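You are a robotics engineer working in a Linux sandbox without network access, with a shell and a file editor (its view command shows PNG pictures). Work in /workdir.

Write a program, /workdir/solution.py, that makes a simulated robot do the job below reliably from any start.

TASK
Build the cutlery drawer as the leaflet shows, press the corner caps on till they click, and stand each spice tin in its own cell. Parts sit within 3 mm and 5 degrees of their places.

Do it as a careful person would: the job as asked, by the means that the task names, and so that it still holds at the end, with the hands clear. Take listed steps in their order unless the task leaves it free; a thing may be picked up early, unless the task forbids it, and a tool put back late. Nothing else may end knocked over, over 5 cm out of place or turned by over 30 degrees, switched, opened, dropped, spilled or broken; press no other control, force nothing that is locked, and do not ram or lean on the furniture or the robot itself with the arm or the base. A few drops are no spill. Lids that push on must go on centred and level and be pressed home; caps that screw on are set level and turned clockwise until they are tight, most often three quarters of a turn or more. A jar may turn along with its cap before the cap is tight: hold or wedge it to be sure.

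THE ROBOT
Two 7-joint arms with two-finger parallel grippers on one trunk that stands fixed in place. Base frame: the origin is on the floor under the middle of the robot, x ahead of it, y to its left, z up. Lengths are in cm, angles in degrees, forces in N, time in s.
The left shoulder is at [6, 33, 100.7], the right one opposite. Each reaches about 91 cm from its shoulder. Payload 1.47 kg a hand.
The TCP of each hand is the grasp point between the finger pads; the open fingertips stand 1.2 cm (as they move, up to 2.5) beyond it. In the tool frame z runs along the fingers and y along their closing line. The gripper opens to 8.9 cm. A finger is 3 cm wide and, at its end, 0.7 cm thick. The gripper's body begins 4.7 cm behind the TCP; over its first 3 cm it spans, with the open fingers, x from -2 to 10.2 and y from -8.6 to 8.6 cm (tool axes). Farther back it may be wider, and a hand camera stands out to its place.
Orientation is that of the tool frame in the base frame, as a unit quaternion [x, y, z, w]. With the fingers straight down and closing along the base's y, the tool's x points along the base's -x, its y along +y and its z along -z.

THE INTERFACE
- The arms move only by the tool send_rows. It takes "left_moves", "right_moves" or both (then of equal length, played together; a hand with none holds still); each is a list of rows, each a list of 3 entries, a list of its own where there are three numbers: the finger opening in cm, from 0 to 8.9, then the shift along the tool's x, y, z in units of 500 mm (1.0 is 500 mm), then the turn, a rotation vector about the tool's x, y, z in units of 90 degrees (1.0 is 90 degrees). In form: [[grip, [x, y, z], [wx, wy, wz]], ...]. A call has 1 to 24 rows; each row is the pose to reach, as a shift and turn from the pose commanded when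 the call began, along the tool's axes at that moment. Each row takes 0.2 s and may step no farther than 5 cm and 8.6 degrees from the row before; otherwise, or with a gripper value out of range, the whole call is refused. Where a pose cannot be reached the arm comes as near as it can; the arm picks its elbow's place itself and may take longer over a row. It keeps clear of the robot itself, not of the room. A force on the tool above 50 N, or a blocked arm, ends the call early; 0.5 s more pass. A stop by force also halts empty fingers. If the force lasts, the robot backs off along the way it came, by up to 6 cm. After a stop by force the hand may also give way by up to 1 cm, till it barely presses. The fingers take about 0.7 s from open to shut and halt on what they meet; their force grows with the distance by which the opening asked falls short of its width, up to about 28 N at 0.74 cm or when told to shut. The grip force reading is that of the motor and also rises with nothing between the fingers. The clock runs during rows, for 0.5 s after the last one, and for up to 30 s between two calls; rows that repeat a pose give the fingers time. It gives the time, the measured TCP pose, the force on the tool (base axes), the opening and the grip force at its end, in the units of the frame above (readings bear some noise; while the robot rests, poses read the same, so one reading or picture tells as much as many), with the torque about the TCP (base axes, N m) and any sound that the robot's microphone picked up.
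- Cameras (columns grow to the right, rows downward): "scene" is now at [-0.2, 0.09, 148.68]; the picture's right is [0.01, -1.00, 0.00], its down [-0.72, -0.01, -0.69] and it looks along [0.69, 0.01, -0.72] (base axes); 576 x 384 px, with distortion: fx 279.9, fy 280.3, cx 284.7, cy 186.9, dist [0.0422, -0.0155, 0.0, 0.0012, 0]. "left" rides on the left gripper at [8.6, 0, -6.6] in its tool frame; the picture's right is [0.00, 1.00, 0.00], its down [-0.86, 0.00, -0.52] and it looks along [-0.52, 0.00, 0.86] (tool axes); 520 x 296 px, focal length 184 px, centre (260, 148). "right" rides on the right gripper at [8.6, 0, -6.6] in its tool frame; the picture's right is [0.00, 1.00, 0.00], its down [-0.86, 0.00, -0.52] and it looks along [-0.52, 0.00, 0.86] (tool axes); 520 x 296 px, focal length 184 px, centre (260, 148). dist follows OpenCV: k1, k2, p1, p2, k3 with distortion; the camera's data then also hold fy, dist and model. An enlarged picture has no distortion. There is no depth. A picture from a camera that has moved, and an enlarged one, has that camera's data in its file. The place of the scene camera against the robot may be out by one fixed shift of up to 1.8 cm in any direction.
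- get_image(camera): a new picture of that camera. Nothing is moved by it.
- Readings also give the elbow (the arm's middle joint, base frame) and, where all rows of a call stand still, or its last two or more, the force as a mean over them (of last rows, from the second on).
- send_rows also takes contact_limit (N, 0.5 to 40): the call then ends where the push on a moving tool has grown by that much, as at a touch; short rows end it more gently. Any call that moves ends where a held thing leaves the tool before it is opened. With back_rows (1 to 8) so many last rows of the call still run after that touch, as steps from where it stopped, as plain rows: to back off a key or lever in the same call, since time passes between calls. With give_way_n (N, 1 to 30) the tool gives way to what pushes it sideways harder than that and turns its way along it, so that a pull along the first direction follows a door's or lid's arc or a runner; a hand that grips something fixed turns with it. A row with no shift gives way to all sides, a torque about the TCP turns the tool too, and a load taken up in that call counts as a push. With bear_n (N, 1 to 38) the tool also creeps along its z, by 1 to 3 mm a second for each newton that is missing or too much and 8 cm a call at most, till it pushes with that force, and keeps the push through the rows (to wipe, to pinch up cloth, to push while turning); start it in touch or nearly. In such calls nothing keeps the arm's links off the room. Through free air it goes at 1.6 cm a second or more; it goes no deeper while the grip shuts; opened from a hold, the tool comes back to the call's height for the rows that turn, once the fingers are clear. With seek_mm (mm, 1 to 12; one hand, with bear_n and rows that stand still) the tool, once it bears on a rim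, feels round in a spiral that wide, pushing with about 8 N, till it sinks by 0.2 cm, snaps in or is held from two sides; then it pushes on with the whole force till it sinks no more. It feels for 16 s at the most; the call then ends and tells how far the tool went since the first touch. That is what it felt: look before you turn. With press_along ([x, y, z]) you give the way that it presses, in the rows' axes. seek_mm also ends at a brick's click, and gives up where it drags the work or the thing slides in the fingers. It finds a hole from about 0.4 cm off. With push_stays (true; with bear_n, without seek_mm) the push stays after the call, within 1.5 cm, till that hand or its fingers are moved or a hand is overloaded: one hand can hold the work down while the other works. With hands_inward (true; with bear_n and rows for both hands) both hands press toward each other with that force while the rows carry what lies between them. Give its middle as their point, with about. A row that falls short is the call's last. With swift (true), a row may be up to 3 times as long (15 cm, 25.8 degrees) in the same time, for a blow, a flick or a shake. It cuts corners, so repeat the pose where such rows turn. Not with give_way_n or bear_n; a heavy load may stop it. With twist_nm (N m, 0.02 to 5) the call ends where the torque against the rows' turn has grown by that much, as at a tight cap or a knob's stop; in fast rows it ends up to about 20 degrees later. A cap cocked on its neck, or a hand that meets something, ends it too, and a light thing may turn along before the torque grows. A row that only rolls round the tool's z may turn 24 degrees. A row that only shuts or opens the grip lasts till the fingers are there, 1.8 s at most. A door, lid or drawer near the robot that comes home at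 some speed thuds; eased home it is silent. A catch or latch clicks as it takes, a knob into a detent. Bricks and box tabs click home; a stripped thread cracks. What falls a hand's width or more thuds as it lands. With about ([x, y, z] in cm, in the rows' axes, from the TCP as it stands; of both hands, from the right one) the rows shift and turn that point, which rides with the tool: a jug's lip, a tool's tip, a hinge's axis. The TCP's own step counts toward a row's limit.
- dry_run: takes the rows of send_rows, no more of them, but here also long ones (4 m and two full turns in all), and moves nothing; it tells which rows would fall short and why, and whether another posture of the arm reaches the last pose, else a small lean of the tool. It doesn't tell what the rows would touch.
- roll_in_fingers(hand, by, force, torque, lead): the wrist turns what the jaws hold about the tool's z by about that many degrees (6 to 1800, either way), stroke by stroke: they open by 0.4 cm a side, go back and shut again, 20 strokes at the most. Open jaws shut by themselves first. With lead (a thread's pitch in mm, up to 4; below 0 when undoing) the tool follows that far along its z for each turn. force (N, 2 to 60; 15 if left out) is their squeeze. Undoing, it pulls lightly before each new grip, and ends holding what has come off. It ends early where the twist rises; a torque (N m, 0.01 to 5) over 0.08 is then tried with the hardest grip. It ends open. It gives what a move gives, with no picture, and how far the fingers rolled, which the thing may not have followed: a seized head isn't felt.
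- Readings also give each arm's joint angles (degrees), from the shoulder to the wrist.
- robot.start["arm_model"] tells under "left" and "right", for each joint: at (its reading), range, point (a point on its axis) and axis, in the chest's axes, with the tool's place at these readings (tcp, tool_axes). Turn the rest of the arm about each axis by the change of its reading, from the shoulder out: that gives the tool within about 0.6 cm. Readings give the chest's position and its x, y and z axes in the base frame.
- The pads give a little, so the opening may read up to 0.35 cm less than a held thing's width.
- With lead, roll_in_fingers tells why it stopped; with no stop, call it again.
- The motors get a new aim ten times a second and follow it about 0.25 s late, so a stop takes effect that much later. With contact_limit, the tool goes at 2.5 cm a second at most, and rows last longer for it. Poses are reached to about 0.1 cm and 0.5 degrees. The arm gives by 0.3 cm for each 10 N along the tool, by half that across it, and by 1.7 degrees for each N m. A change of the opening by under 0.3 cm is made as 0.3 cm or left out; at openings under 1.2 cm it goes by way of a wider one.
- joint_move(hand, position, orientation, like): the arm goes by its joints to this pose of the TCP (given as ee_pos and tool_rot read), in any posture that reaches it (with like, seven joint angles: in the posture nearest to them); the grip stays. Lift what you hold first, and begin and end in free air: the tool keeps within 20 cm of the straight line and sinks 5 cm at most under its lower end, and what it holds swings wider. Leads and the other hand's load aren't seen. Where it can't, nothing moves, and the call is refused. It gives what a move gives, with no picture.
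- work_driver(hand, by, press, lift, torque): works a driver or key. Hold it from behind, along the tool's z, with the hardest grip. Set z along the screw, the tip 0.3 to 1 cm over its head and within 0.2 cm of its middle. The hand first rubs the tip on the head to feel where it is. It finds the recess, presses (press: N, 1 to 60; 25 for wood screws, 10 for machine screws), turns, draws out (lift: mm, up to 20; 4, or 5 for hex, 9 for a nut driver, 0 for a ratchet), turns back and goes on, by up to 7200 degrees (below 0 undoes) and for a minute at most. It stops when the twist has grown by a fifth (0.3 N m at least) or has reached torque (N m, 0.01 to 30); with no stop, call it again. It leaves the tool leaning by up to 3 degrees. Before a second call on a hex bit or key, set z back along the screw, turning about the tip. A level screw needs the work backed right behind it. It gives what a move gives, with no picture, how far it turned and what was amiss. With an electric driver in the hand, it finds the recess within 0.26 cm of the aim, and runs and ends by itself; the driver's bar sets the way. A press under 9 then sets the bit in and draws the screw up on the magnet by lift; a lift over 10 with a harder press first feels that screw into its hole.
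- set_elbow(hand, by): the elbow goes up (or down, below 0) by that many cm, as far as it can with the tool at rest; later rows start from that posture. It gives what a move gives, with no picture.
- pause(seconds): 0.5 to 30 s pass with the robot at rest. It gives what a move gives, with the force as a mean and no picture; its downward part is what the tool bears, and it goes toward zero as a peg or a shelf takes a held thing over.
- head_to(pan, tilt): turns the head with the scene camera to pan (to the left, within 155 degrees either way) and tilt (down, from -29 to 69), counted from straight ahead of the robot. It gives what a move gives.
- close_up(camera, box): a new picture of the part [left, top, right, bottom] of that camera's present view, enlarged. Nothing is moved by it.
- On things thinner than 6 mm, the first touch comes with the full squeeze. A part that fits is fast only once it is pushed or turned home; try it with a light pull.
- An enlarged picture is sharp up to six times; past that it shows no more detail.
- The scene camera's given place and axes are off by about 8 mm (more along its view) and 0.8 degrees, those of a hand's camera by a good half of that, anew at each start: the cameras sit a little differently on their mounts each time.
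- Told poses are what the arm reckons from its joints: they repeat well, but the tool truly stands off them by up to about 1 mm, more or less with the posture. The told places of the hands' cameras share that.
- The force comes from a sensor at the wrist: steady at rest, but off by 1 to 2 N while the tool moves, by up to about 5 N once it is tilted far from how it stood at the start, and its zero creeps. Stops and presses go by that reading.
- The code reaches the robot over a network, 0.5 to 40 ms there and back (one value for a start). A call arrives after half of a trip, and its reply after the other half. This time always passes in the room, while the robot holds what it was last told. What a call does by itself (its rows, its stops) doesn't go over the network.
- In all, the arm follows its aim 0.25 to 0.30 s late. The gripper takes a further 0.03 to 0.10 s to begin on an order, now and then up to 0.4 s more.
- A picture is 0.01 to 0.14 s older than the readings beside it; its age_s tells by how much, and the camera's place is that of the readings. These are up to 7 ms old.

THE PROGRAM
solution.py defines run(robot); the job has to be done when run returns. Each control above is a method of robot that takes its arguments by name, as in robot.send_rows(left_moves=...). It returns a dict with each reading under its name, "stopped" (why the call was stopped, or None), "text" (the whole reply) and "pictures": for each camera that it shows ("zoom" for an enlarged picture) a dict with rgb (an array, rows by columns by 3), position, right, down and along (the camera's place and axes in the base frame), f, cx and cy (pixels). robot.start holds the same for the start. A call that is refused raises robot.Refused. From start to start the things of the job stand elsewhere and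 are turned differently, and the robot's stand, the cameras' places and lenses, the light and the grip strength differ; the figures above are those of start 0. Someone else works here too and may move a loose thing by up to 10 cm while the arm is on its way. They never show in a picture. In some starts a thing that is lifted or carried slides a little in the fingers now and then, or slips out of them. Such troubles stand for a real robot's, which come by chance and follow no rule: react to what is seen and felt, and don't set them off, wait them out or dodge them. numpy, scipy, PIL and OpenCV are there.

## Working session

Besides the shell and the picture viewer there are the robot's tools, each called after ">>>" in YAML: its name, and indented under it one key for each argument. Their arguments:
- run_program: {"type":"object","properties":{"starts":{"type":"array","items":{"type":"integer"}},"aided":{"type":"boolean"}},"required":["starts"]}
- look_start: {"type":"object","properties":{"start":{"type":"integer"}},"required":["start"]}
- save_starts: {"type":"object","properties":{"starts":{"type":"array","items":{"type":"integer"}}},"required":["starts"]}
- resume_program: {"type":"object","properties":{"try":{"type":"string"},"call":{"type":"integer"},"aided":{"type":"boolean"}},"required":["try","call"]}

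Start 0 reads:
time_s: 0.0
left_ee_pos: [55.37, 21.89, 99.27]
left_tool_rot: [0.001, 1.0, -0.001, 0.001]
left_wrist_force: [0.0, 0.0, 0.0]
left_wrist_torque: [0.0, 0.0, 0.0]
left_opening: 8.88
left_gripper_force: 0.2
left_joint angles: [121.3, -33.6, -91.8, 103.7, -34.5, 77.5, -142.6]
left_elbow: [18.99, 44.3, 125.0]
right_ee_pos: [44.29, -13.41, 105.61]
right_tool_rot: [0.0, 1.0, 0.0, 0.0]
right_wrist_force: [0.0, 0.0, 0.0]
right_wrist_torque: [0.0, 0.0, 0.0]
right_opening: 8.88
right_gripper_force: 0.0
right_joint angles: [55.9, -10.8, -26.2, 112.5, -4.8, 77.2, -148.7]
right_elbow: [7.4, -35.0, 130.41]
chest position: [-0.0, -0.01, 100.7]
chest axes: [[1.0, 0.0, 0.0], [0.0, 1.0, 0.0], [0.0, 0.0, 1.0]]
head pan, tilt: [0.5, 46.2]
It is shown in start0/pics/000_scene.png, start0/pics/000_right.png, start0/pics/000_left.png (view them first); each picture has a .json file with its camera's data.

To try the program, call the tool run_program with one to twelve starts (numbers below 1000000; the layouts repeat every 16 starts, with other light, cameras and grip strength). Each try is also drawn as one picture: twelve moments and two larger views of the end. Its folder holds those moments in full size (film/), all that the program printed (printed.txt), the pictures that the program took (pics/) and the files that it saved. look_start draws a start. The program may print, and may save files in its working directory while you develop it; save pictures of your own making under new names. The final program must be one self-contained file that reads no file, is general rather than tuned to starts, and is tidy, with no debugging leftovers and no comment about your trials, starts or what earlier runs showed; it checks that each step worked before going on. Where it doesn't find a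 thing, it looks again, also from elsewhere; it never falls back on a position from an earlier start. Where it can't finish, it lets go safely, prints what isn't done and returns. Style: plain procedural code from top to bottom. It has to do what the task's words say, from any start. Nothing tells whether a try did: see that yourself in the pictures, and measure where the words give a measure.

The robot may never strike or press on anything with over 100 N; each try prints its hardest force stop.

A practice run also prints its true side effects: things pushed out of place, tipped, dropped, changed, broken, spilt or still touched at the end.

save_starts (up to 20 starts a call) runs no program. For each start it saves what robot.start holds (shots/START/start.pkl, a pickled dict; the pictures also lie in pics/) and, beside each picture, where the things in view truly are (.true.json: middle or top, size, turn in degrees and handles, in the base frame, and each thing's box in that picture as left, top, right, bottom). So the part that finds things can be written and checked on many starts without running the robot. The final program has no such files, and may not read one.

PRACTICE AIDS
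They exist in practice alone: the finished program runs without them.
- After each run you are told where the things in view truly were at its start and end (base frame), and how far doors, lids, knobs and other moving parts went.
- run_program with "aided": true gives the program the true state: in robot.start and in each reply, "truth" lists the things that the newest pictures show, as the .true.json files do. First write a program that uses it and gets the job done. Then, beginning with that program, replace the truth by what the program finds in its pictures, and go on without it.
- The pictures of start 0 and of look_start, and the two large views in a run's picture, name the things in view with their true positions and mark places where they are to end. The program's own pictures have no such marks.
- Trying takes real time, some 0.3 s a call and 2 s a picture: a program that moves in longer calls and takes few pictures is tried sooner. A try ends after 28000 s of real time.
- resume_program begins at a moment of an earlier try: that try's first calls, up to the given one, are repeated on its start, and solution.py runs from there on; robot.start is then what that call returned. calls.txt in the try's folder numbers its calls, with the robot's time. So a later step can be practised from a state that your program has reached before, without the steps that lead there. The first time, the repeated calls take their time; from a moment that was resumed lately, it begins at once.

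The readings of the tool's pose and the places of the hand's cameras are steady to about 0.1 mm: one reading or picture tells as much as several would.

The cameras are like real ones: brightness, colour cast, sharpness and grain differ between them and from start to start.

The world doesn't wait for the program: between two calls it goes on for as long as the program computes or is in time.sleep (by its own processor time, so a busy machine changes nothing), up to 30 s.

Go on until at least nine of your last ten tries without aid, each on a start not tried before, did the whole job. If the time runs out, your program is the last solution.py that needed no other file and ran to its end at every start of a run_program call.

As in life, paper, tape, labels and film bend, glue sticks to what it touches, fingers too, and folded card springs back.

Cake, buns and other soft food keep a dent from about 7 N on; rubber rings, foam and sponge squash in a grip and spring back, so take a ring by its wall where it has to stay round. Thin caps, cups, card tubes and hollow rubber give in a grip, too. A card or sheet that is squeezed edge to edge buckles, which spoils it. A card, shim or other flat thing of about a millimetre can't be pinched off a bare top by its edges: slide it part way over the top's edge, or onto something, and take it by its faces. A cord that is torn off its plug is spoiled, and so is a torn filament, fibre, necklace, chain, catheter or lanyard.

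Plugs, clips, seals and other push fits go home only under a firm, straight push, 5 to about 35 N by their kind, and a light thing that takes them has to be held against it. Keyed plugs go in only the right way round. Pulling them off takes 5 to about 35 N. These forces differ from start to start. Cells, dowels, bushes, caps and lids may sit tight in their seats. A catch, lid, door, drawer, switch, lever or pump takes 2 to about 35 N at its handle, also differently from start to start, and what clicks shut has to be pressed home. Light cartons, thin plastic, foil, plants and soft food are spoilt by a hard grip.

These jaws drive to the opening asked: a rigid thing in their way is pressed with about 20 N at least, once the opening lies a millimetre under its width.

```bash
cd /workdir; ls -laR . | head -50; for f in start0/pics/*.json; do echo $f; cat $f; echo; done; nproc; free -g; python3 -V
```

```text
.:
total 16
drwxr-xr-x  4 agent agent 4096 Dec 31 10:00 .
drwxr-xr-x 22 root  root  4096 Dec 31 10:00 ..
drwxr-xr-x  2 agent agent 4096 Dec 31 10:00 pics
drwxr-xr-x  3 agent agent 4096 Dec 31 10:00 start0

./pics:
total 8
drwxr-xr-x 2 agent agent 4096 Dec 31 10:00 .
drwxr-xr-x 4 agent agent 4096 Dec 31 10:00 ..

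./start0:
total 12
drwxr-xr-x 3 agent agent 4096 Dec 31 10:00 .
drwxr-xr-x 4 agent agent 4096 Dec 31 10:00 ..
drwxr-xr-x 2 agent agent 4096 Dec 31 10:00 pics

./start0/pics:
total 816
drwxr-xr-x 2 agent agent   4096 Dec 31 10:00 .
drwxr-xr-x 3 agent agent   4096 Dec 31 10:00 ..
-rw-r--r-- 1 agent agent    193 Jan  1  1970 000_left.json
-rw-r--r-- 1 agent agent 244262 Jan  1  1970 000_left.png
-rw-r--r-- 1 agent agent    195 Jan  1  1970 000_right.json
-rw-r--r-- 1 agent agent 230796 Jan  1  1970 000_right.png
-rw-r--r-- 1 agent agent    265 Jan  1  1970 000_scene.json
-rw-r--r-- 1 agent agent 333009 Jan  1  1970 000_scene.png
start0/pics/000_left.json
{"position": [46.73, 21.98, 105.96], "right": [0.0014, 1.0, -0.0023], "down": [0.8554, -0.0001, 0.518], "along": [0.518, -0.0027, -0.8554], "f": 183.8, "cx": 260.0, "cy": 148.0, "age_s": 0.015}
start0/pics/000_right.json
{"position": [35.66, -13.37, 112.25], "right": [0.0004, 1.0, -0.0008], "down": [0.8569, 0.0001, 0.5156], "along": [0.5156, -0.0009, -0.8569], "f": 183.8, "cx": 260.0, "cy": 148.0, "age_s": 0.049}
start0/pics/000_scene.json
{"position": [-0.2, 0.09, 148.68], "right": [0.0089, -1.0, 0.0], "down": [-0.7219, -0.0065, -0.6919], "along": [0.6919, 0.0062, -0.722], "f": 279.9, "cx": 284.7, "cy": 186.9, "fy": 280.3, "dist": [0.0422, -0.0155, 0.0, 0.0012, 0], "model": "radial", "age_s": 0.047}
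2
               total        used        free      shared  buff/cache   available
Mem:               3           0           3           0           0           3
Swap:              0           0           0
Python 3.13.15
```

View /workdir/start0/pics/000_scene.png

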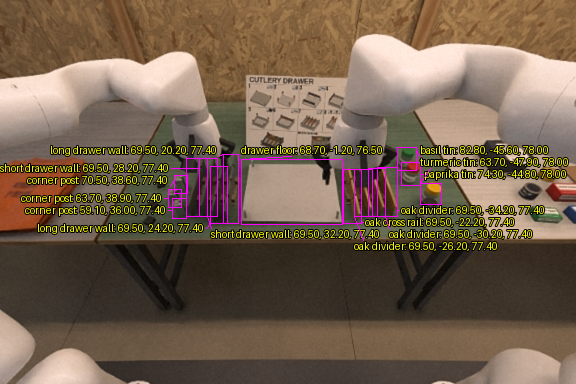

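View /workdir/start0/pics/000_right.png

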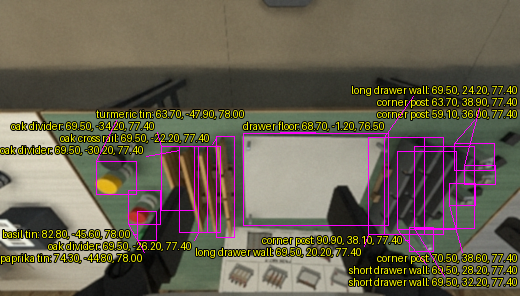

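View /workdir/start0/pics/000_left.png

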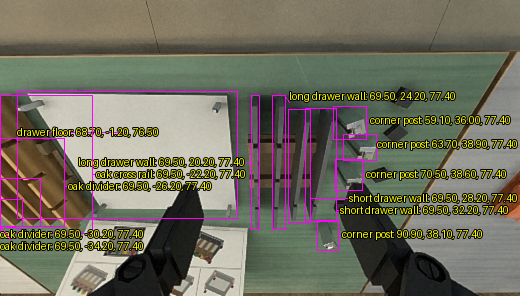

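>>> save_starts:
  starts: [0,1,2,3,4,5,6,7,8,9,10,11,12,13,14,15]

```text
shots/0: start.pkl, pics/000_scene.true.json, pics/000_right.true.json, pics/000_left.true.json
shots/1: start.pkl, pics/000_scene.true.json, pics/000_right.true.json, pics/000_left.true.json
shots/2: start.pkl, pics/000_scene.true.json, pics/000_right.true.json, pics/000_left.true.json
shots/3: start.pkl, pics/000_scene.true.json, pics/000_right.true.json, pics/000_left.true.json
shots/4: start.pkl, pics/000_scene.true.json, pics/000_right.true.json, pics/000_left.true.json
shots/5: start.pkl, pics/000_scene.true.json, pics/000_right.true.json, pics/000_left.true.json
shots/6: start.pkl, pics/000_scene.true.json, pics/000_right.true.json, pics/000_left.true.json
shots/7: start.pkl, pics/000_scene.true.json, pics/000_right.true.json, pics/000_left.true.json
shots/8: start.pkl, pics/000_scene.true.json, pics/000_right.true.json, pics/000_left.true.json
shots/9: start.pkl, pics/000_scene.true.json, pics/000_right.true.json, pics/000_left.true.json
shots/10: start.pkl, pics/000_scene.true.json, pics/000_right.true.json, pics/000_left.true.json
shots/11: start.pkl, pics/000_scene.true.json, pics/000_right.true.json, pics/000_left.true.json
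shots/12: start.pkl, pics/000_scene.true.json, pics/000_right.true.json, pics/000_left.true.json
shots/13: start.pkl, pics/000_scene.true.json, pics/000_right.true.json, pics/000_left.true.json
shots/14: start.pkl, pics/000_scene.true.json, pics/000_right.true.json, pics/000_left.true.json
shots/15: start.pkl, pics/000_scene.true.json, pics/000_right.true.json, pics/000_left.true.json
```

```bash
cd /workdir; ls -R shots | head -30; cat shots/0/pics/*scene*.true.json
```

```text
shots:
0
1
10
11
12
13
14
15
2
3
4
5
6
7
8
9

shots/0:
pics
start.pkl

shots/0/pics:
000_left.json
000_left.png
000_left.true.json
000_right.json
000_right.png
000_right.true.json
000_scene.json
{"time_s": 0.0, "things": [{"name": "drawer floor", "centre": [68.7, -1.2, 76.5], "size": [33.0, 28.0, 5.0], "yaw": -91.0, "tilt": 0, "foot_top_z": [74.0, 79.0], "box": [241, 159, 342, 224]}, {"name": "corner post", "centre": [59.1, 36.0, 77.4], "size": [2.6, 2.6, 6.9], "yaw": -67.0, "tilt": 0, "foot_top_z": [74.0, 80.9], "box": [172, 198, 186, 218]}, {"name": "corner post", "centre": [63.7, 38.9, 77.4], "size": [2.6, 2.6, 6.9], "yaw": -88.0, "tilt": 0, "foot_top_z": [74.0, 80.9], "box": [168, 189, 181, 207]}, {"name": "corner post", "centre": [70.5, 38.6, 77.4], "size": [2.6, 2.6, 6.9], "yaw": -84.0, "tilt": 0, "foot_top_z": [74.0, 80.9], "box": [174, 175, 187, 193]}, {"name": "corner post", "centre": [90.9, 38.1, 77.4], "size": [2.6, 2.6, 6.9], "yaw": -55.0, "tilt": 0, "foot_top_z": [74.0, 80.9]}, {"name": "long drawer wall", "centre": [69.5, 20.2, 77.4], "size": [28.5, 0.8, 6.0], "yaw": 0.0, "tilt": 0, "foot_top_z": [74.4, 80.4], "box": [223, 154, 238, 223]}, {"name": "short drawer wall", "centre": [69.5, 28.2, 77.4], "size": [23.5, 0.8, 6.0], "yaw": 0.0, "tilt": 0, "foot_top_z": [74.4, 80.4], "box":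 [199, 158, 217, 216]}, {"name": "long drawer wall", "centre": [69.5, 24.2, 77.4], "size": [28.5, 0.8, 6.0], "yaw": 0.0, "tilt": 0, "foot_top_z": [74.4, 80.4], "box": [210, 166, 227, 223]}, {"name": "short drawer wall", "centre": [69.5, 32.2, 77.4], "size": [23.5, 0.8, 6.0], "yaw": 0.0, "tilt": 0, "foot_top_z": [74.4, 80.4], "box": [186, 158, 207, 216]}, {"name": "oak cross rail", "centre": [69.5, -22.2, 77.4], "size": [30.8, 0.8, 6.0], "yaw": 0.0, "tilt": 0, "foot_top_z": [74.4, 80.4], "box": [343, 169, 361, 223]}, {"name": "oak divider", "centre": [69.5, -26.2, 77.4], "size": [25.8, 0.8, 6.0], "yaw": 0.0, "tilt": 0, "foot_top_z": [74.4, 80.4], "box": [354, 169, 372, 216]}, {"name": "oak divider", "centre": [69.5, -30.2, 77.4], "size": [25.8, 0.8, 6.0], "yaw": 0.0, "tilt": 0, "foot_top_z": [74.4, 80.4], "box": [368, 168, 385, 216]}, {"name": "oak divider", "centre": [69.5, -34.2, 77.4], "size": [25.8, 0.8, 6.0], "yaw": 0.0, "tilt": 0, "foot_top_z": [74.4, 80.4], "box": [377, 167, 397, 216]}, {"name": "paprika tin", "centre": [74.3, -44.8, 78.0], "size": [4.4, 4.4, 8.0], "yaw": -82.0, "tilt": 0, "foot_top_z": [74.0, 82.0], "box": [401, 162, 420, 185]}, {"name": "turmeric tin", "centre": [63.7, -47.9, 78.0], "size": [4.4, 4.4, 8.0], "yaw": -92.0, "tilt": 0, "foot_top_z": [74.0, 82.0], "box": [420, 183, 441, 204]}, {"name": "basil tin", "centre": [82.8, -45.6, 78.0], "size": [4.4, 4.4, 8.0], "yaw": -87.0, "tilt": 0, "foot_top_z": [74.0, 82.0], "box": [397, 147, 416, 170]}]}
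```

```bash
cd /workdir; cat > tr.py <<'E'
import json,sys,glob
for s in range(16):
    seen={}
    for c in ['scene','left','right']:
        d=json.load(open(f'shots/{s}/pics/000_{c}.true.json'))
        for t in d['things']:
            seen[(t['name'],tuple(t['centre']))]=t
    print('---',s, [k for k in d if k not in('things','time_s')])
    for k in sorted(seen):
        t=seen[k]; print('  ',t['name'],t['centre'],t['size'],t['yaw'],t['tilt'],{a:b for a,b in t.items() if a not in('name','centre','size','yaw','tilt','box','foot_top_z')} or '')
E
python3 tr.py | head -130; python3 -c "
import pickle
d=pickle.load(open('shots/0/start.pkl','rb'))
for k,v in d.items():
    if k!='pictures': print(k,':',v)
print({k:list(v) for k,v in d['pictures'].items()})
"
```

```text
--- 0 []
   basil tin [82.8, -45.6, 78.0] [4.4, 4.4, 8.0] -87.0 0 
   corner post [59.1, 36.0, 77.4] [2.6, 2.6, 6.9] -67.0 0 
   corner post [63.7, 38.9, 77.4] [2.6, 2.6, 6.9] -88.0 0 
   corner post [70.5, 38.6, 77.4] [2.6, 2.6, 6.9] -84.0 0 
   corner post [90.9, 38.1, 77.4] [2.6, 2.6, 6.9] -55.0 0 
   drawer floor [68.7, -1.2, 76.5] [33.0, 28.0, 5.0] -91.0 0 
   long drawer wall [69.5, 20.2, 77.4] [28.5, 0.8, 6.0] 0.0 0 
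   long drawer wall [69.5, 24.2, 77.4] [28.5, 0.8, 6.0] 0.0 0 
   oak cross rail [69.5, -22.2, 77.4] [30.8, 0.8, 6.0] 0.0 0 
   oak divider [69.5, -34.2, 77.4] [25.8, 0.8, 6.0] 0.0 0 
   oak divider [69.5, -30.2, 77.4] [25.8, 0.8, 6.0] 0.0 0 
   oak divider [69.5, -26.2, 77.4] [25.8, 0.8, 6.0] 0.0 0 
   paprika tin [74.3, -44.8, 78.0] [4.4, 4.4, 8.0] -82.0 0 
   short drawer wall [69.5, 28.2, 77.4] [23.5, 0.8, 6.0] 0.0 0 
   short drawer wall [69.5, 32.2, 77.4] [23.5, 0.8, 6.0] 0.0 0 
   turmeric tin [63.7, -47.9, 78.0] [4.4, 4.4, 8.0] -92.0 0 
--- 1 []
   basil tin [87.1, -31.1, 78.0] [4.4, 4.4, 8.0] -79.0 0 
   corner post [52.4, 39.1, 77.4] [2.6, 2.6, 6.9] -96.0 0 
   corner post [53.0, 32.1, 77.4] [2.6, 2.6, 6.9] -124.0 0 
   corner post [63.3, 37.8, 77.4] [2.6, 2.6, 6.9] -122.0 0 
   corner post [69.6, 38.6, 77.4] [2.6, 2.6, 6.9] -68.0 0 
   drawer floor [69.3, -1.0, 76.5] [33.0, 28.0, 5.0] -80.0 0 
   long drawer wall [69.5, 20.2, 77.4] [28.5, 0.8, 6.0] 0.0 0 
   long drawer wall [69.5, 24.2, 77.4] [28.5, 0.8, 6.0] 0.0 0 
   oak cross rail [69.5, -22.2, 77.4] [30.8, 0.8, 6.0] 0.0 0 
   oak divider [69.5, -30.2, 77.4] [25.8, 0.8, 6.0] 0.0 0 
   oak divider [69.5, -26.2, 77.4] [25.8, 0.8, 6.0] 0.0 0 
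   oak divider [69.7, -34.2, 77.4] [25.8, 0.8, 6.0] -1.0 0 
   paprika tin [74.5, -46.9, 78.0] [4.4, 4.4, 8.0] -68.0 0 
   short drawer wall [69.5, 28.2, 77.4] [23.5, 0.8, 6.0] 0.0 0 
   short drawer wall [70.1, 32.2, 77.4] [23.5, 0.8, 6.0] -1.0 0 
   turmeric tin [57.6, -41.7, 78.0] [4.4, 4.4, 8.0] -65.0 0 
--- 2 []
   basil tin [88.3, -36.1, 78.0] [4.4, 4.4, 8.0] -73.0 0 
   corner post [54.9, 36.2, 77.4] [2.6, 2.6, 6.9] -82.0 0 
   corner post [61.9, 36.8, 77.4] [2.6, 2.6, 6.9] -87.0 0 
   corner post [74.8, 37.2, 77.4] [2.6, 2.6, 6.9] -84.0 0 
   corner post [80.3, 36.8, 77.4] [2.6, 2.6, 6.9] -111.0 0 
   drawer floor [68.3, -1.5, 76.5] [33.0, 28.0, 5.0] -90.0 0 
   long drawer wall [69.5, 20.2, 77.4] [28.5, 0.8, 6.0] 0.0 0 
   long drawer wall [69.5, 24.2, 77.4] [28.5, 0.8, 6.0] 0.0 0 
   oak cross rail [69.5, -22.2, 77.4] [30.8, 0.8, 6.0] 0.0 0 
   oak divider [69.5, -34.2, 77.4] [25.8, 0.8, 6.0] 0.0 0 
   oak divider [69.5, -30.2, 77.4] [25.8, 0.8, 6.0] 0.0 0 
   oak divider [69.5, -26.2, 77.4] [25.8, 0.8, 6.0] 0.0 0 
   paprika tin [75.2, -41.3, 78.0] [4.4, 4.4, 8.0] -94.0 0 
   short drawer wall [69.5, 28.2, 77.4] [23.5, 0.8, 6.0] 0.0 0 
   short drawer wall [69.5, 32.2, 77.4] [23.5, 0.8, 6.0] 0.0 0 
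   turmeric tin [56.5, -44.5, 78.0] [4.4, 4.4, 8.0] -106.0 0 
--- 3 []
   basil tin [78.5, -40.3, 78.0] [4.4, 4.4, 8.0] -109.0 0 
   corner post [53.5, 31.8, 77.4] [2.6, 2.6, 6.9] -58.0 0 
   corner post [65.6, 38.0, 77.4] [2.6, 2.6, 6.9] -78.0 0 
   corner post [76.9, 36.6, 77.4] [2.6, 2.6, 6.9] -112.0 0 
   corner post [84.7, 38.4, 77.4] [2.6, 2.6, 6.9] -114.0 0 
   drawer floor [65.8, -1.4, 76.5] [33.0, 28.0, 5.0] -87.0 0 
   long drawer wall [69.5, 20.2, 77.4] [28.5, 0.8, 6.0] 0.0 0 
   long drawer wall [69.5, 24.2, 77.4] [28.5, 0.8, 6.0] 0.0 0 
   oak cross rail [69.5, -22.2, 77.4] [30.8, 0.8, 6.0] 0.0 0 
   oak divider [69.5, -34.2, 77.4] [25.8, 0.8, 6.0] 0.0 0 
   oak divider [69.5, -30.2, 77.4] [25.8, 0.8, 6.0] 0.0 0 
   oak divider [69.5, -26.2, 77.4] [25.8, 0.8, 6.0] 0.0 0 
   paprika tin [71.5, -44.0, 78.0] [4.4, 4.4, 8.0] -89.0 0 
   short drawer wall [69.5, 28.2, 77.4] [23.5, 0.8, 6.0] 0.0 0 
   short drawer wall [69.5, 32.2, 77.4] [23.5, 0.8, 6.0] 0.0 0 
   turmeric tin [56.0, -42.8, 78.0] [4.4, 4.4, 8.0] -114.0 0 
--- 4 []
   basil tin [90.7, -39.8, 78.0] [4.4, 4.4, 8.0] -99.0 0 
   corner post [53.7, 30.9, 77.4] [2.6, 2.6, 6.9] -54.0 0 
   corner post [54.0, 36.7, 77.4] [2.6, 2.6, 6.9] -86.0 0 
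   corner post [72.3, 37.5, 77.4] [2.6, 2.6, 6.9] -93.0 0 
   corner post [92.4, 29.8, 77.4] [2.6, 2.6, 6.9] -123.0 0 
   drawer floor [66.4, -0.8, 76.5] [33.0, 28.0, 5.0] -84.0 0 
   long drawer wall [69.5, 20.2, 77.4] [28.5, 0.8, 6.0] 0.0 0 
   long drawer wall [69.5, 24.2, 77.4] [28.5, 0.8, 6.0] 0.0 0 
   oak cross rail [69.5, -22.2, 77.4] [30.8, 0.8, 6.0] 0.0 0 
   oak divider [69.5, -34.2, 77.4] [25.8, 0.8, 6.0] 0.0 0 
   oak divider [69.5, -30.2, 77.4] [25.8, 0.8, 6.0] 0.0 0 
   oak divider [69.5, -26.2, 77.4] [25.8, 0.8, 6.0] 0.0 0 
   paprika tin [74.3, -41.2, 78.0] [4.4, 4.4, 8.0] -88.0 0 
   short drawer wall [69.5, 28.2, 77.4] [23.5, 0.8, 6.0] 0.0 0 
   short drawer wall [69.5, 32.2, 77.4] [23.5, 0.8, 6.0] 0.0 0 
   turmeric tin [58.4, -41.7, 78.0] [4.4, 4.4, 8.0] -107.0 0 
--- 5 []
   basil tin [89.8, -33.6, 78.0] [4.4, 4.4, 8.0] -102.0 0 
   corner post [53.5, 35.6, 77.4] [2.6, 2.6, 6.9] -76.0 0 
   corner post [60.5, 37.8, 77.4] [2.6, 2.6, 6.9] -97.0 0 
   corner post [65.7, 37.6, 77.4] [2.6, 2.6, 6.9] -115.0 0 
   corner post [87.9, 35.9, 77.4] [2.6, 2.6, 6.9] -78.0 0 
   drawer floor [69.4, -0.5, 76.5] [33.0, 28.0, 5.0] -87.0 0 
   long drawer wall [69.5, 20.2, 77.4] [28.5, 0.8, 6.0] 0.0 0 
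   long drawer wall [69.5, 24.2, 77.4] [28.5, 0.8, 6.0] 0.0 0 
   oak cross rail [69.5, -22.2, 77.4] [30.8, 0.8, 6.0] 0.0 0 
   oak divider [69.5, -34.2, 77.4] [25.8, 0.8, 6.0] 0.0 0 
   oak divider [69.5, -30.2, 77.4] [25.8, 0.8, 6.0] 0.0 0 
   oak divider [69.5, -26.2, 77.4] [25.8, 0.8, 6.0] 0.0 0 
   paprika tin [74.5, -44.6, 78.0] [4.4, 4.4, 8.0] -88.0 0 
   short drawer wall [69.5, 28.2, 77.4] [23.5, 0.8, 6.0] 0.0 0 
   short drawer wall [69.5, 32.2, 77.4] [23.5, 0.8, 6.0] 0.0 0 
   turmeric tin [53.7, -43.5, 78.0] [4.4, 4.4, 8.0] -87.0 0 
--- 6 []
   basil tin [88.0, -31.3, 78.0] [4.4, 4.4, 8.0] -91.0 0 
   corner post [52.9, 34.0, 77.4] [2.6, 2.6, 6.9] -109.0 0 
   corner post [58.5, 36.5, 77.4] [2.6, 2.6, 6.9] -62.0 0 
   corner post [75.4, 37.5, 77.4] [2.6, 2.6, 6.9] -93.0 0 
   corner post [87.3, 35.1, 77.4] [2.6, 2.6, 6.9] -65.0 0 
   drawer floor [68.2, -1.2, 76.5] [33.0, 28.0, 5.0] -89.0 0 
   long drawer wall [69.5, 20.2, 77.4] [28.5, 0.8, 6.0] 0.0 0 
   long drawer wall [69.5, 24.2, 77.4] [28.5, 0.8, 6.0] 0.0 0 
   oak cross rail [69.5, -22.2, 77.4] [30.8, 0.8, 6.0] 0.0 0 
   oak divider [69.5, -34.2, 77.4] [25.8, 0.8, 6.0] 0.0 0 
   oak divider [69.5, -30.2, 77.4] [25.8, 0.8, 6.0] 0.0 0 
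   oak divider [69.5, -26.2, 77.4] [25.8, 0.8, 6.0] 0.0 0 
   paprika tin [72.2, -43.9, 78.0] [4.4, 4.4, 8.0] -83.0 0 
   short drawer wall [69.5, 28.2, 77.4] [23.5, 0.8, 6.0] 0.0 0 
   short drawer wall [69.5, 32.2, 77.4] [23.5, 0.8, 6.0] 0.0 0 
   turmeric tin [55.5, -43.4, 78.0] [4.4, 4.4, 8.0] -125.0 0 
--- 7 []
   basil tin [91.5, -34.9, 78.0] [4.4, 4.4, 8.0] -112.0 0 
   corner post [52.6, 34.6, 77.4] [2.6, 2.6, 6.9] -75.0 0 
   corner post [65.6, 38.8, 77.4] [2.6, 2.6, 6.9] -116.0 0 
   corner post [75.6, 37.6, 77.4] [2.6, 2.6, 6.9] -80.0 0 
   corner post [84.8, 37.4, 77.4] [2.6, 2.6, 6.9] -74.0 0 
   drawer floor [68.3, -2.4, 76.5] [33.0, 28.0, 5.0] -88.0 0 
   long drawer wall [69.5, 20.2, 77.4] [28.5, 0.8, 6.0] 0.0 0 
   long drawer wall [69.5, 24.2, 77.4] [28.5, 0.8, 6.0] 0.0 0 
   oak cross rail [69.5, -22.2, 77.4] [30.8, 0.8, 6.0] 0.0 0 
   oak divider [69.5, -34.2, 77.4] [25.8, 0.8, 6.0] 0.0 0 
stopped : None
text : time_s: 0.0
left_ee_pos: [55.37, 21.89, 99.27]
left_tool_rot: [0.001, 1.0, -0.001, 0.001]
left_wrist_force: [0.0, 0.0, 0.0]
left_wrist_torque: [0.0, 0.0, 0.0]
left_opening: 8.88
left_gripper_force: 0.2
left_joint angles: [121.3, -33.6, -91.8, 103.7, -34.5, 77.5, -142.6]
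left_elbow: [18.99, 44.3, 125.0]
right_ee_pos: [44.29, -13.41, 105.61]
right_tool_rot: [0.0, 1.0, 0.0, 0.0]
right_wrist_force: [0.0, 0.0, 0.0]
right_wrist_torque: [0.0, 0.0, 0.0]
right_opening: 8.88
right_gripper_force: 0.0
right_joint angles: [55.9, -10.8, -26.2, 112.5, -4.8, 77.2, -148.7]
right_elbow: [7.4, -35.0, 130.41]
chest position: [-0.0, -0.01, 100.7]
chest axes: [[1.0, 0.0, 0.0], [0.0, 1.0, 0.0], [0.0, 0.0, 1.0]]
head pan, tilt: [0.5, 46.2]
time_s : 0.0
left_ee_pos : [55.37, 21.89, 99.27]
left_tool_rot : [0.001, 1.0, -0.001, 0.001]
left_wrist_force : [0.0, 0.0, 0.0]
left_wrist_torque : [0.0, 0.0, 0.0]
left_opening : 8.88
left_gripper_force : 0.2
left_joint angles : [121.3, -33.6, -91.8, 103.7, -34.5, 77.5, -142.6]
left_elbow : [18.99, 44.3, 125.0]
right_ee_pos : [44.29, -13.41, 105.61]
right_tool_rot : [0.0, 1.0, 0.0, 0.0]
right_wrist_force : [0.0, 0.0, 0.0]
right_wrist_torque : [0.0, 0.0, 0.0]
right_opening : 8.88
right_gripper_force : 0.0
right_joint angles : [55.9, -10.8, -26.2, 112.5, -4.8, 77.2, -148.7]
right_elbow : [7.4, -35.0, 130.41]
chest position : [-0.0, -0.01, 100.7]
chest axes : [[1.0, 0.0, 0.0], [0.0, 1.0, 0.0], [0.0, 0.0, 1.0]]
head pan, tilt : [0.5, 46.2]
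arm_model : {'left': {'at': [121.27, -33.64, -91.76, 103.67, -34.5, 77.53, -142.57], 'range': [[-175.0, 175.0], [-116.0, 118.0], [-175.0, 175.0], [-3.0, 181.0], [-175.0, 175.0], [-95.0, 178.0], [-175.0, 175.0]], 'point': [[6.0, 33.0, 0.0], [6.0, 33.0, 0.0], [14.43, 46.87, 24.39], [18.98, 44.26, 24.3], [49.28, 26.55, 23.24], [49.28, 26.55, 23.24], [55.33, 21.9, 13.56]], 'axis': [[0.0, 0.0, -1.0], [0.8547, -0.5191, 0.0], [-0.2876, -0.4735, -0.8325], [0.4058, 0.7271, -0.5538], [-0.775, 0.5949, 0.2132], [0.6088, 0.7933, -0.0004], [-0.0019, 0.002, 1.0]], 'slides': [False, False, False, False, False, False, False], 'tcp': [55.36, 21.87, -1.42], 'tool_axes': [[-1.0, 0.0013, -0.0019], [0.0013, 1.0, -0.002], [0.0019, -0.002, -1.0]]}, 'right': {'at': [55.94, -10.76, -26.17, 112.54, -4.84, 77.24, -148.74], 'range': [[-175.0, 175.0], [-116.0, 118.0], [-175.0, 175.0], [-3.0, 181.0], [-175.0, 175.0], [-95.0, 178.0], [-175.0, 175.0]], 'point': [[6.0, -33.0, 0.0], [6.0, -33.0, 0.0], [2.94, -37.53, 28.79], [7.45, -34.99, 29.66], [37.81, -17.34, 29.6], [37.81, -17.34, 29.6], [44.3, -13.4, 19.89]], 'axis': [[0.0, 0.0, 1.0], [-0.8284, 0.5601, 0.0], [-0.1045, -0.1546, 0.9824], [-0.5008, 0.8616, 0.0823], [0.8337, 0.5057, -0.2218], [-0.5186, 0.855, 0.0001], [-0.0008, -0.0004, -1.0]], 'slides': [False, False, False, False, False, False, False], 'tcp': [44.28, -13.41, 4.91], 'tool_axes': [[-1.0, 0.0004, 0.0008], [0.0004, 1.0, -0.0004], [-0.0008, -0.0004, -1.0]]}}
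{'scene': ['position', 'right', 'down', 'along', 'f', 'cx', 'cy', 'fy', 'dist', 'model', 'age_s', 'rgb'], 'right': ['position', 'right', 'down', 'along', 'f', 'cx', 'cy', 'age_s', 'rgb'], 'left': ['position', 'right', 'down', 'along', 'f', 'cx', 'cy', 'age_s', 'rgb']}
```

```bash
cd /workdir; python3 -c "
from PIL import Image
im=Image.new('RGB',(576*3,384*3))
for s in range(9):
    im.paste(Image.open(f'shots/{s}/pics/000_scene.png'),((s%3)*576,(s//3)*384))
im.save('m1.png')"; pip list 2>/dev/null
```

```text
(no output)
```

View /workdir/m1.png

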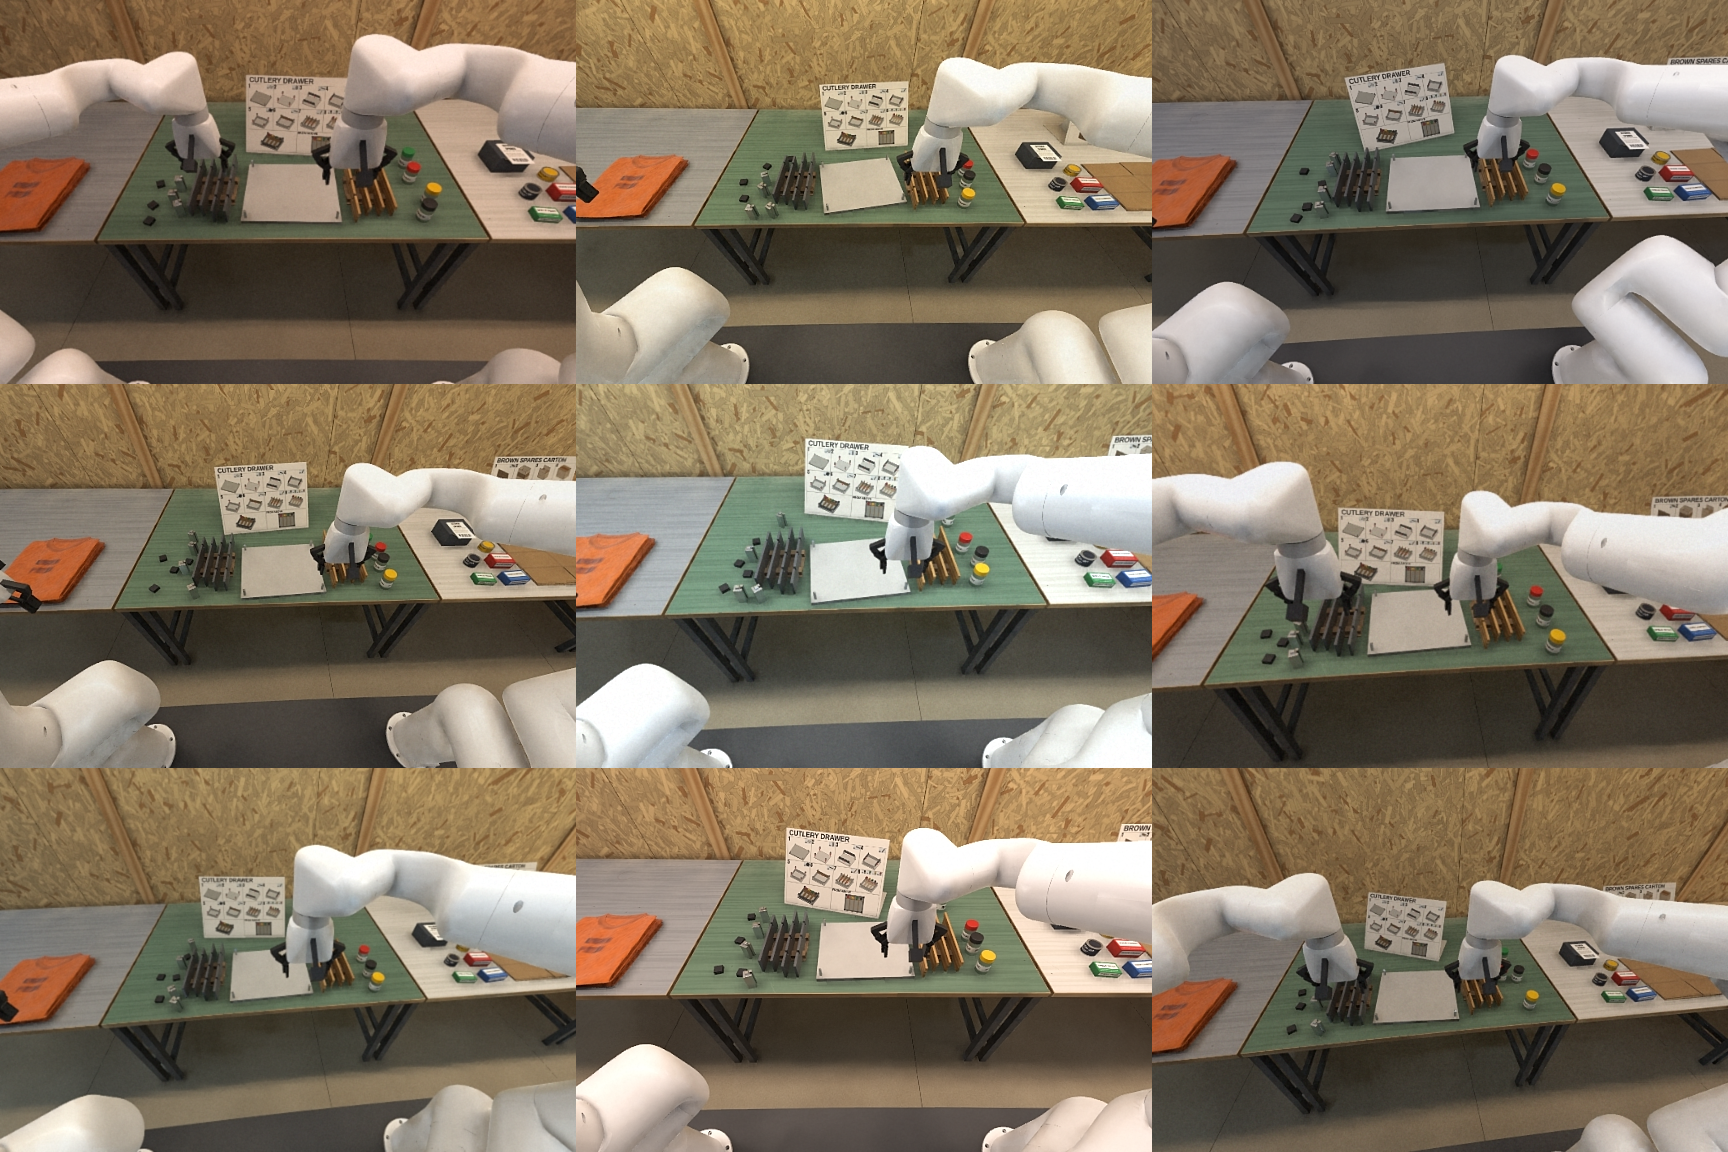

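```bash
cd /workdir; python3 - <<'E'
import pickle,json
for s in range(16):
    d=pickle.load(open(f'shots/{s}/start.pkl','rb'))
    print(s,d['left_ee_pos'],d['left_tool_rot'],d['left_joint angles'],d['right_ee_pos'],d['right_joint angles'],d['chest position'],d['head pan, tilt'],round(d['pictures']['scene']['f']),d['pictures']['left']['f'],d['pictures']['right']['f'])
E
python3 tr.py | grep -E "floor|cap|pepper|tin" | cut -c1-70 | sort | column -c 200;  python3 tr.py | awk '{print $1,$2,$3}' | sed 's/\[.*//' | sort | uniq -c | grep -v -- ---; python3 -c "import cv2,scipy,numpy;print(cv2.__version__,scipy.__version__,numpy.__version__)"; python3 -c "import matplotlib"
```

```text
0 [55.37, 21.89, 99.27] [0.001, 1.0, -0.001, 0.001] [121.3, -33.6, -91.8, 103.7, -34.5, 77.5, -142.6] [44.29, -13.41, 105.61] [55.9, -10.8, -26.2, 112.5, -4.8, 77.2, -148.7] [-0.0, -0.01, 100.7] [0.5, 46.2] 280 183.8 183.8
1 [33.53, 62.08, 108.58] [0.0, 1.0, 0.0, 0.0] [-55.3, -15.2, 7.5, 113.0, 2.0, 82.1, 131.6] [42.69, -17.83, 103.89] [81.9, -26.5, -49.0, 120.7, -20.1, 78.2, -139.6] [0.0, 0.01, 100.7] [0.2, 47.0] 232 183.8 183.8
2 [33.16, 62.43, 102.62] [0.0, 1.0, 0.0, 0.0] [-55.7, -15.2, 7.5, 122.7, 2.1, 72.3, 130.9] [51.71, -18.26, 98.08] [-62.0, 31.1, 93.7, 111.1, -32.5, 73.9, -137.7] [0.01, -0.02, 100.72] [-2.9, 48.1] 258 183.8 183.8
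3 [33.01, 62.56, 100.51] [-0.001, 1.0, 0.0, 0.0] [-44.2, -14.5, -3.1, 125.7, -0.8, 68.8, 133.2] [43.12, -16.85, 99.97] [82.7, -23.4, -51.6, 125.1, -19.3, 71.0, -140.0] [0.01, 0.01, 100.72] [-2.6, 48.7] 234 183.8 183.8
4 [33.94, 61.65, 103.13] [0.0, 1.0, -0.001, 0.0] [-54.6, -15.2, 7.8, 122.0, 2.2, 73.2, 132.4] [44.63, -12.23, 98.4] [36.7, -6.5, -8.1, 121.2, -1.0, 65.3, -150.9] [-0.01, -0.01, 100.7] [-1.7, 46.8] 272 183.8 183.8
5 [42.36, 18.52, 108.44] [0.001, 1.0, 0.0, 0.0] [38.5, -17.5, -14.1, 114.9, -4.2, 82.1, -154.4] [47.62, -12.91, 101.63] [21.8, -3.0, 3.9, 112.2, 0.3, 70.7, -154.5] [0.01, -0.01, 100.7] [-4.3, 37.4] 282 183.8 183.8
6 [33.86, 61.68, 103.92] [0.0, 1.0, 0.0, -0.001] [-31.2, -15.7, -12.8, 120.8, -3.6, 74.6, 137.4] [37.82, -10.2, 107.56] [47.5, -17.3, -10.0, 116.5, -3.0, 80.6, -141.6] [0.02, 0.0, 100.71] [-5.3, 42.9] 226 183.8 183.8
7 [33.54, 62.1, 105.74] [0.0, 1.0, 0.0, 0.0] [-55.3, -15.4, 7.5, 117.9, 2.1, 77.4, 131.5] [44.79, -11.95, 99.07] [35.0, -6.4, -6.1, 120.0, -1.0, 66.2, -150.8] [-0.01, 0.0, 100.7] [-0.8, 47.7] 270 183.8 183.8
8 [43.03, 17.06, 107.11] [0.0, 1.0, 0.0, 0.0] [39.3, -15.2, -13.9, 115.2, -3.7, 79.7, -153.4] [42.97, -17.28, 104.46] [84.3, -26.4, -50.3, 119.2, -20.4, 78.9, -138.9] [-0.01, 0.01, 100.71] [-6.3, 38.7] 230 183.8 183.8
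9 [34.51, 61.23, 100.07] [0.0, 1.0, 0.001, 0.001] [-41.2, -14.4, -3.2, 126.4, -0.9, 67.9, 136.1] [48.34, -22.63, 100.04] [92.1, -24.9, -68.1, 118.6, -24.1, 72.8, -146.5] [-0.0, -0.0, 100.69] [-2.3, 48.9] 290 183.8 183.8
10 [32.85, 62.68, 99.49] [-0.001, 1.0, -0.001, 0.0] [-19.5, -15.9, -25.8, 127.0, -7.4, 67.6, 138.5] [37.39, -11.63, 107.8] [61.6, -21.0, -22.3, 117.9, -8.0, 81.8, -138.3] [0.01, -0.02, 100.71] [1.3, 47.1] 270 183.8 183.8
11 [42.41, 18.56, 106.79] [0.0, 1.0, 0.0, 0.0] [38.7, -17.6, -14.5, 117.7, -4.4, 79.4, -154.3] [44.43, -12.93, 99.75] [47.0, -8.4, -18.3, 120.5, -2.8, 67.4, -150.1] [-0.01, -0.01, 100.69] [1.0, 47.8] 296 183.8 183.8
12 [33.35, 62.25, 105.13] [-0.001, 1.0, 0.0, 0.001] [-55.4, -15.5, 7.4, 119.0, 2.1, 76.3, 131.3] [43.43, -16.05, 106.29] [85.3, -23.2, -50.3, 114.6, -17.9, 81.1, -139.7] [0.0, 0.01, 100.7] [1.8, 47.0] 228 183.8 183.8
13 [34.04, 61.64, 105.95] [0.0, 1.0, 0.001, 0.001] [-54.5, -15.5, 7.7, 117.6, 2.1, 77.7, 132.5] [46.5, -21.53, 100.21] [93.4, -31.1, -65.0, 120.9, -28.9, 75.4, -140.0] [-0.02, -0.01, 100.69] [1.2, 46.5] 290 183.8 183.8
14 [46.39, 26.53, 102.96] [0.0, 1.0, 0.0, 0.001] [83.6, -32.9, -59.6, 119.2, -28.4, 80.1, -146.2] [42.22, -19.03, 107.73] [81.8, -29.0, -46.9, 115.9, -20.8, 85.0, -139.4] [0.0, -0.01, 100.69] [-1.2, 47.4] 228 183.8 183.8
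15 [60.45, 24.24, 97.98] [0.0, 1.0, 0.0, 0.001] [-28.2, 20.1, 44.1, 95.2, -14.6, 70.6, -161.0] [45.01, -66.81, 106.66] [-12.3, 8.5, -31.4, 91.7, 4.5, 81.1, 135.8] [0.0, 0.01, 100.7] [-3.5, 48.2] 224 183.8 183.8
     15 basil tin 
     64 corner post 
     16 drawer floor 
     32 long drawer wall
     16 oak cross rail
     48 oak divider 
     15 paprika tin 
      2 pepper tin 
     32 short drawer wall
     16 turmeric tin 
4.12.0 1.16.1 2.3.5bash: column: command not found
Traceback (most recent call last):
  File "<string>", line 1, in <module>
    import matplotlib
ModuleNotFoundError: No module named 'matplotlib'
```

```bash
cd /workdir; cat > solution.py <<'E'
import numpy as np, pickle
def run(robot):
    r=robot.close_up(camera="scene", box=[215,70,315,150])
    print(r['text']); print({k:v for k,v in r['pictures']['zoom'].items() if k!='rgb'}, r['pictures']['zoom']['rgb'].shape)
    print(robot.start.get('truth'))
    for b in ([215,78,265,115],[260,78,310,115],[215,110,265,150],[260,110,310,150],[140,140,240,220],[235,150,335,220],[320,140,420,220]):
        r=robot.close_up(camera="scene", box=b)
        print(r['time_s'] if 'time_s' in r else None, r['pictures']['zoom']['rgb'].shape, r['pictures']['zoom']['f'])
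    r=robot.send_rows(right_moves=[[8.9,[0,0,-0.02],[0,0,0]]])
    print(r['text'], list(r), list(r['pictures']))
    r=robot.dry_run(right_moves=[[8.9,[-1.2,0,0.4],[0,0,0]]])
    print(r['text'], list(r))
    r=robot.get_image(camera='right')
    print(r['text'], list(r))
E
```

```text
(no output)
```

>>> run_program:
  starts: [3]
  aided: true

```text
start 3: the program ran to its end; ended at 1 s after 11 calls; force stops 0; side effects: none; picture: runs/002_start3/film.png
truly, at the start (base frame, cm): drawer floor middle [65.8, -1.4, 76.5], turned -87.0 degrees; corner post middle [53.5, 31.8, 77.4], turned -58.0 degrees; corner post middle [65.6, 38.0, 77.4], turned -78.0 degrees; corner post middle [76.9, 36.6, 77.4], turned -112.0 degrees; corner post middle [84.7, 38.4, 77.4], turned -114.0 degrees; long drawer wall middle [69.5, 20.2, 77.4], turned 0.0 degrees; short drawer wall middle [69.5, 28.2, 77.4], turned 0.0 degrees; long drawer wall middle [69.5, 24.2, 77.4], turned 0.0 degrees; short drawer wall middle [69.5, 32.2, 77.4], turned 0.0 degrees; oak cross rail middle [69.5, -22.2, 77.4], turned 0.0 degrees; oak divider middle [69.5, -26.2, 77.4], turned 0.0 degrees; oak divider middle [69.5, -30.2, 77.4], turned 0.0 degrees; oak divider middle [69.5, -34.2, 77.4], turned 0.0 degrees; paprika tin middle [71.5, -44.0, 78.0], turned -89.0 degrees; turmeric tin middle [56.0, -42.8, 78.0], turned -114.0 degrees; basil tin middle [78.5, -40.3, 78.0], turned -109.0 degrees
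truly, at the end (base frame, cm): drawer floor middle [65.8, -1.4, 76.5], turned -87.0 degrees; corner post middle [53.5, 31.8, 77.4], turned -58.0 degrees; corner post middle [65.6, 38.0, 77.4], turned -78.0 degrees; corner post middle [76.9, 36.6, 77.4], turned -112.0 degrees; corner post middle [84.7, 38.4, 77.4], turned -114.0 degrees; long drawer wall middle [69.5, 20.2, 77.4], turned 0.0 degrees; short drawer wall middle [69.5, 28.2, 77.4], turned 0.0 degrees; long drawer wall middle [69.5, 24.2, 77.4], turned 0.0 degrees; short drawer wall middle [69.5, 32.2, 77.4], turned 0.0 degrees; oak cross rail middle [69.5, -22.2, 77.4], turned 0.0 degrees; oak divider middle [69.5, -26.2, 77.4], turned 0.0 degrees; oak divider middle [69.5, -30.2, 77.4], turned 0.0 degrees; oak divider middle [69.5, -34.2, 77.4], turned 0.0 degrees; paprika tin middle [71.5, -44.0, 78.0], turned -89.0 degrees; turmeric tin middle [56.0, -42.8, 78.0], turned -114.0 degrees; basil tin middle [78.5, -40.3, 78.0], turned -109.0 degrees
der', 'centre': [69.5, -26.2, 77.4], 'size': [25.8, 0.8, 6.0], 'yaw': 0.0, 'tilt': 0, 'foot_top_z': [74.4, 80.4]}, {'name': 'oak divider', 'centre': [69.5, -30.2, 77.4], 'size': [25.8, 0.8, 6.0], 'yaw': 0.0, 'tilt': 0, 'foot_top_z': [74.4, 80.4]}, {'name': 'oak divider', 'centre': [69.5, -34.2, 77.4], 'size': [25.8, 0.8, 6.0], 'yaw': 0.0, 'tilt': 0, 'foot_top_z': [74.4, 80.4]}, {'name': 'paprika tin', 'centre': [71.5, -44.0, 78.0], 'size': [4.4, 4.4, 8.0], 'yaw': -89.0, 'tilt': 0, 'foot_top_z': [74.0, 82.0]}, {'name': 'turmeric tin', 'centre': [56.0, -42.8, 78.0], 'size': [4.4, 4.4, 8.0], 'yaw': -114.0, 'tilt': 0, 'foot_top_z': [74.0, 82.0]}, {'name': 'basil tin', 'centre': [78.5, -40.3, 78.0], 'size': [4.4, 4.4, 8.0], 'yaw': -109.0, 'tilt': 0, 'foot_top_z': [74.0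, 82.0]}]
None (384, 576, 3) 2462.9
None (384, 576, 3) 2462.9
None (384, 576, 3) 2260.2
None (384, 576, 3) 2264.8
None (384, 576, 3) 1126.6
None (384, 576, 3) 1286.2
None (384, 576, 3) 1126.6
time_s: 1.0
left_ee_pos: [33.01, 62.56, 100.51]
left_tool_rot: [-0.001, 1.0, -0.001, 0.0]
left_wrist_force: [0.0, 0.0, 0.0]
left_wrist_torque: [-0.01, -0.01, 0.0]
left_opening: 8.89
left_gripper_force: 0.0
left_joint angles: [-44.2, -14.5, -3.1, 125.7, -0.8, 68.8, 133.2]
left_elbow: [4.2, 31.59, 130.4]
right_ee_pos: [43.05, -16.85, 100.98]
right_tool_rot: [-0.001, 1.0, 0.0, 0.001]
right_wrist_force: [-0.2, 0.0, -0.4]
right_wrist_torque: [0.0, -0.03, 0.0]
right_opening: 8.89
right_gripper_force: 0.0
right_joint angles: [82.5, -23.9, -50.8, 123.8, -19.2, 72.7, -140.0]
right_elbow: [8.9, -42.29, 128.79]
right joints allow a turn about the tool's z of: [330.0, -70.0]
chest position: [0.01, 0.01, 100.72]
chest axes: [[1.0, 0.0, 0.0], [0.0, 1.0, 0.0], [0.0, 0.0, 1.0]]
head pan, tilt: [-2.6, 48.7] ['stopped', 'text', 'time_s', 'left_ee_pos', 'left_tool_rot', 'left_wrist_force', 'left_wrist_torque', 'left_opening', 'left_gripper_force', 'left_joint angles', 'left_elbow', 'right_ee_pos', 'right_tool_rot', 'right_wrist_force', 'right_wrist_torque', 'right_opening', 'right_gripper_force', 'right_joint angles', 'right_elbow', "right joints allow a turn about the tool's z of", 'chest position', 'chest axes', 'head pan, tilt', 'truth', 'pictures'] []
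right hand would fall short: row 1 (row 1: the arm is stretched; short by 29.6 cm and 0.0 degrees; no clear posture reaches the last pose from here) ['stopped', 'text', 'right hand would fall short', 'truth', 'pictures']
taken ['stopped', 'text', 'taken', 'truth', 'pictures']
```

```bash
cd /workdir; ls runs runs/002_start3 runs/002_start3/pics; cat runs/002_start3/calls.txt; head -c 700 runs/002_start3/printed.txt; cat > mont.py <<'E'
import sys
from PIL import Image
out=sys.argv[1]; n=int(sys.argv[2]); fs=sys.argv[3:]
ims=[Image.open(f).convert('RGB') for f in fs]
w=max(i.width for i in ims);h=max(i.height for i in ims)
im=Image.new('RGB',(w*n,h*((len(ims)+n-1)//n)))
for k,i in enumerate(ims): im.paste(i,((k%n)*w,(k//n)*h))
im.save(out)
E
python3 mont.py m1.png 3 runs/002_start3/pics/*zoom*.png
```

```text
runs:
002_start3

runs/002_start3:
calls.txt
film
film.png
pics
printed.txt
solution.py

runs/002_start3/pics:
000_left.json
000_left.png
000_right.json
000_right.png
000_scene.json
000_scene.png
001_zoom.json
001_zoom.png
002_zoom.json
002_zoom.png
003_zoom.json
003_zoom.png
004_zoom.json
004_zoom.png
005_zoom.json
005_zoom.png
006_zoom.json
006_zoom.png
007_zoom.json
007_zoom.png
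008_zoom.json
008_zoom.png
011_right.json
011_right.png
1 0.0 s close_up
2 0.1 s close_up
3 0.1 s close_up
4 0.1 s close_up
5 0.2 s close_up
6 0.2 s close_up
7 0.2 s close_up
8 0.2 s close_up
9 1.0 s send_rows
10 1.0 s dry_run
11 1.0 s get_image
4.86 times; it has an f, cx and cy of its own
{'position': array([ -0.52,  -0.44, 148.24]), 'right': array([-0.0454, -0.999 ,  0.    ]), 'down': array([-0.7509,  0.0341, -0.6595]), 'along': array([ 0.6589, -0.03  , -0.7517]), 'f': 1137.1, 'cx': 383.3, 'cy': 562.4, 'age_s': 0.084} (384, 576, 3)
[{'name': 'drawer floor', 'centre': [65.8, -1.4, 76.5], 'size': [33.0, 28.0, 5.0], 'yaw': -87.0, 'tilt': 0, 'foot_top_z': [74.0, 79.0]}, {'name': 'corner post', 'centre': [53.5, 31.8, 77.4], 'size': [2.6, 2.6, 6.9], 'yaw': -58.0, 'tilt': 0, 'foot_top_z': [74.0, 80.9]}, {'name': 'corner post', 'centre': [65.6, 38.0, 77.4], 'size': [2.6, 2.6, 6.9], 'yaw': -78.0, 'tilt': 0, 'foot_top_z': [74.0, 80.9]}, {'
```

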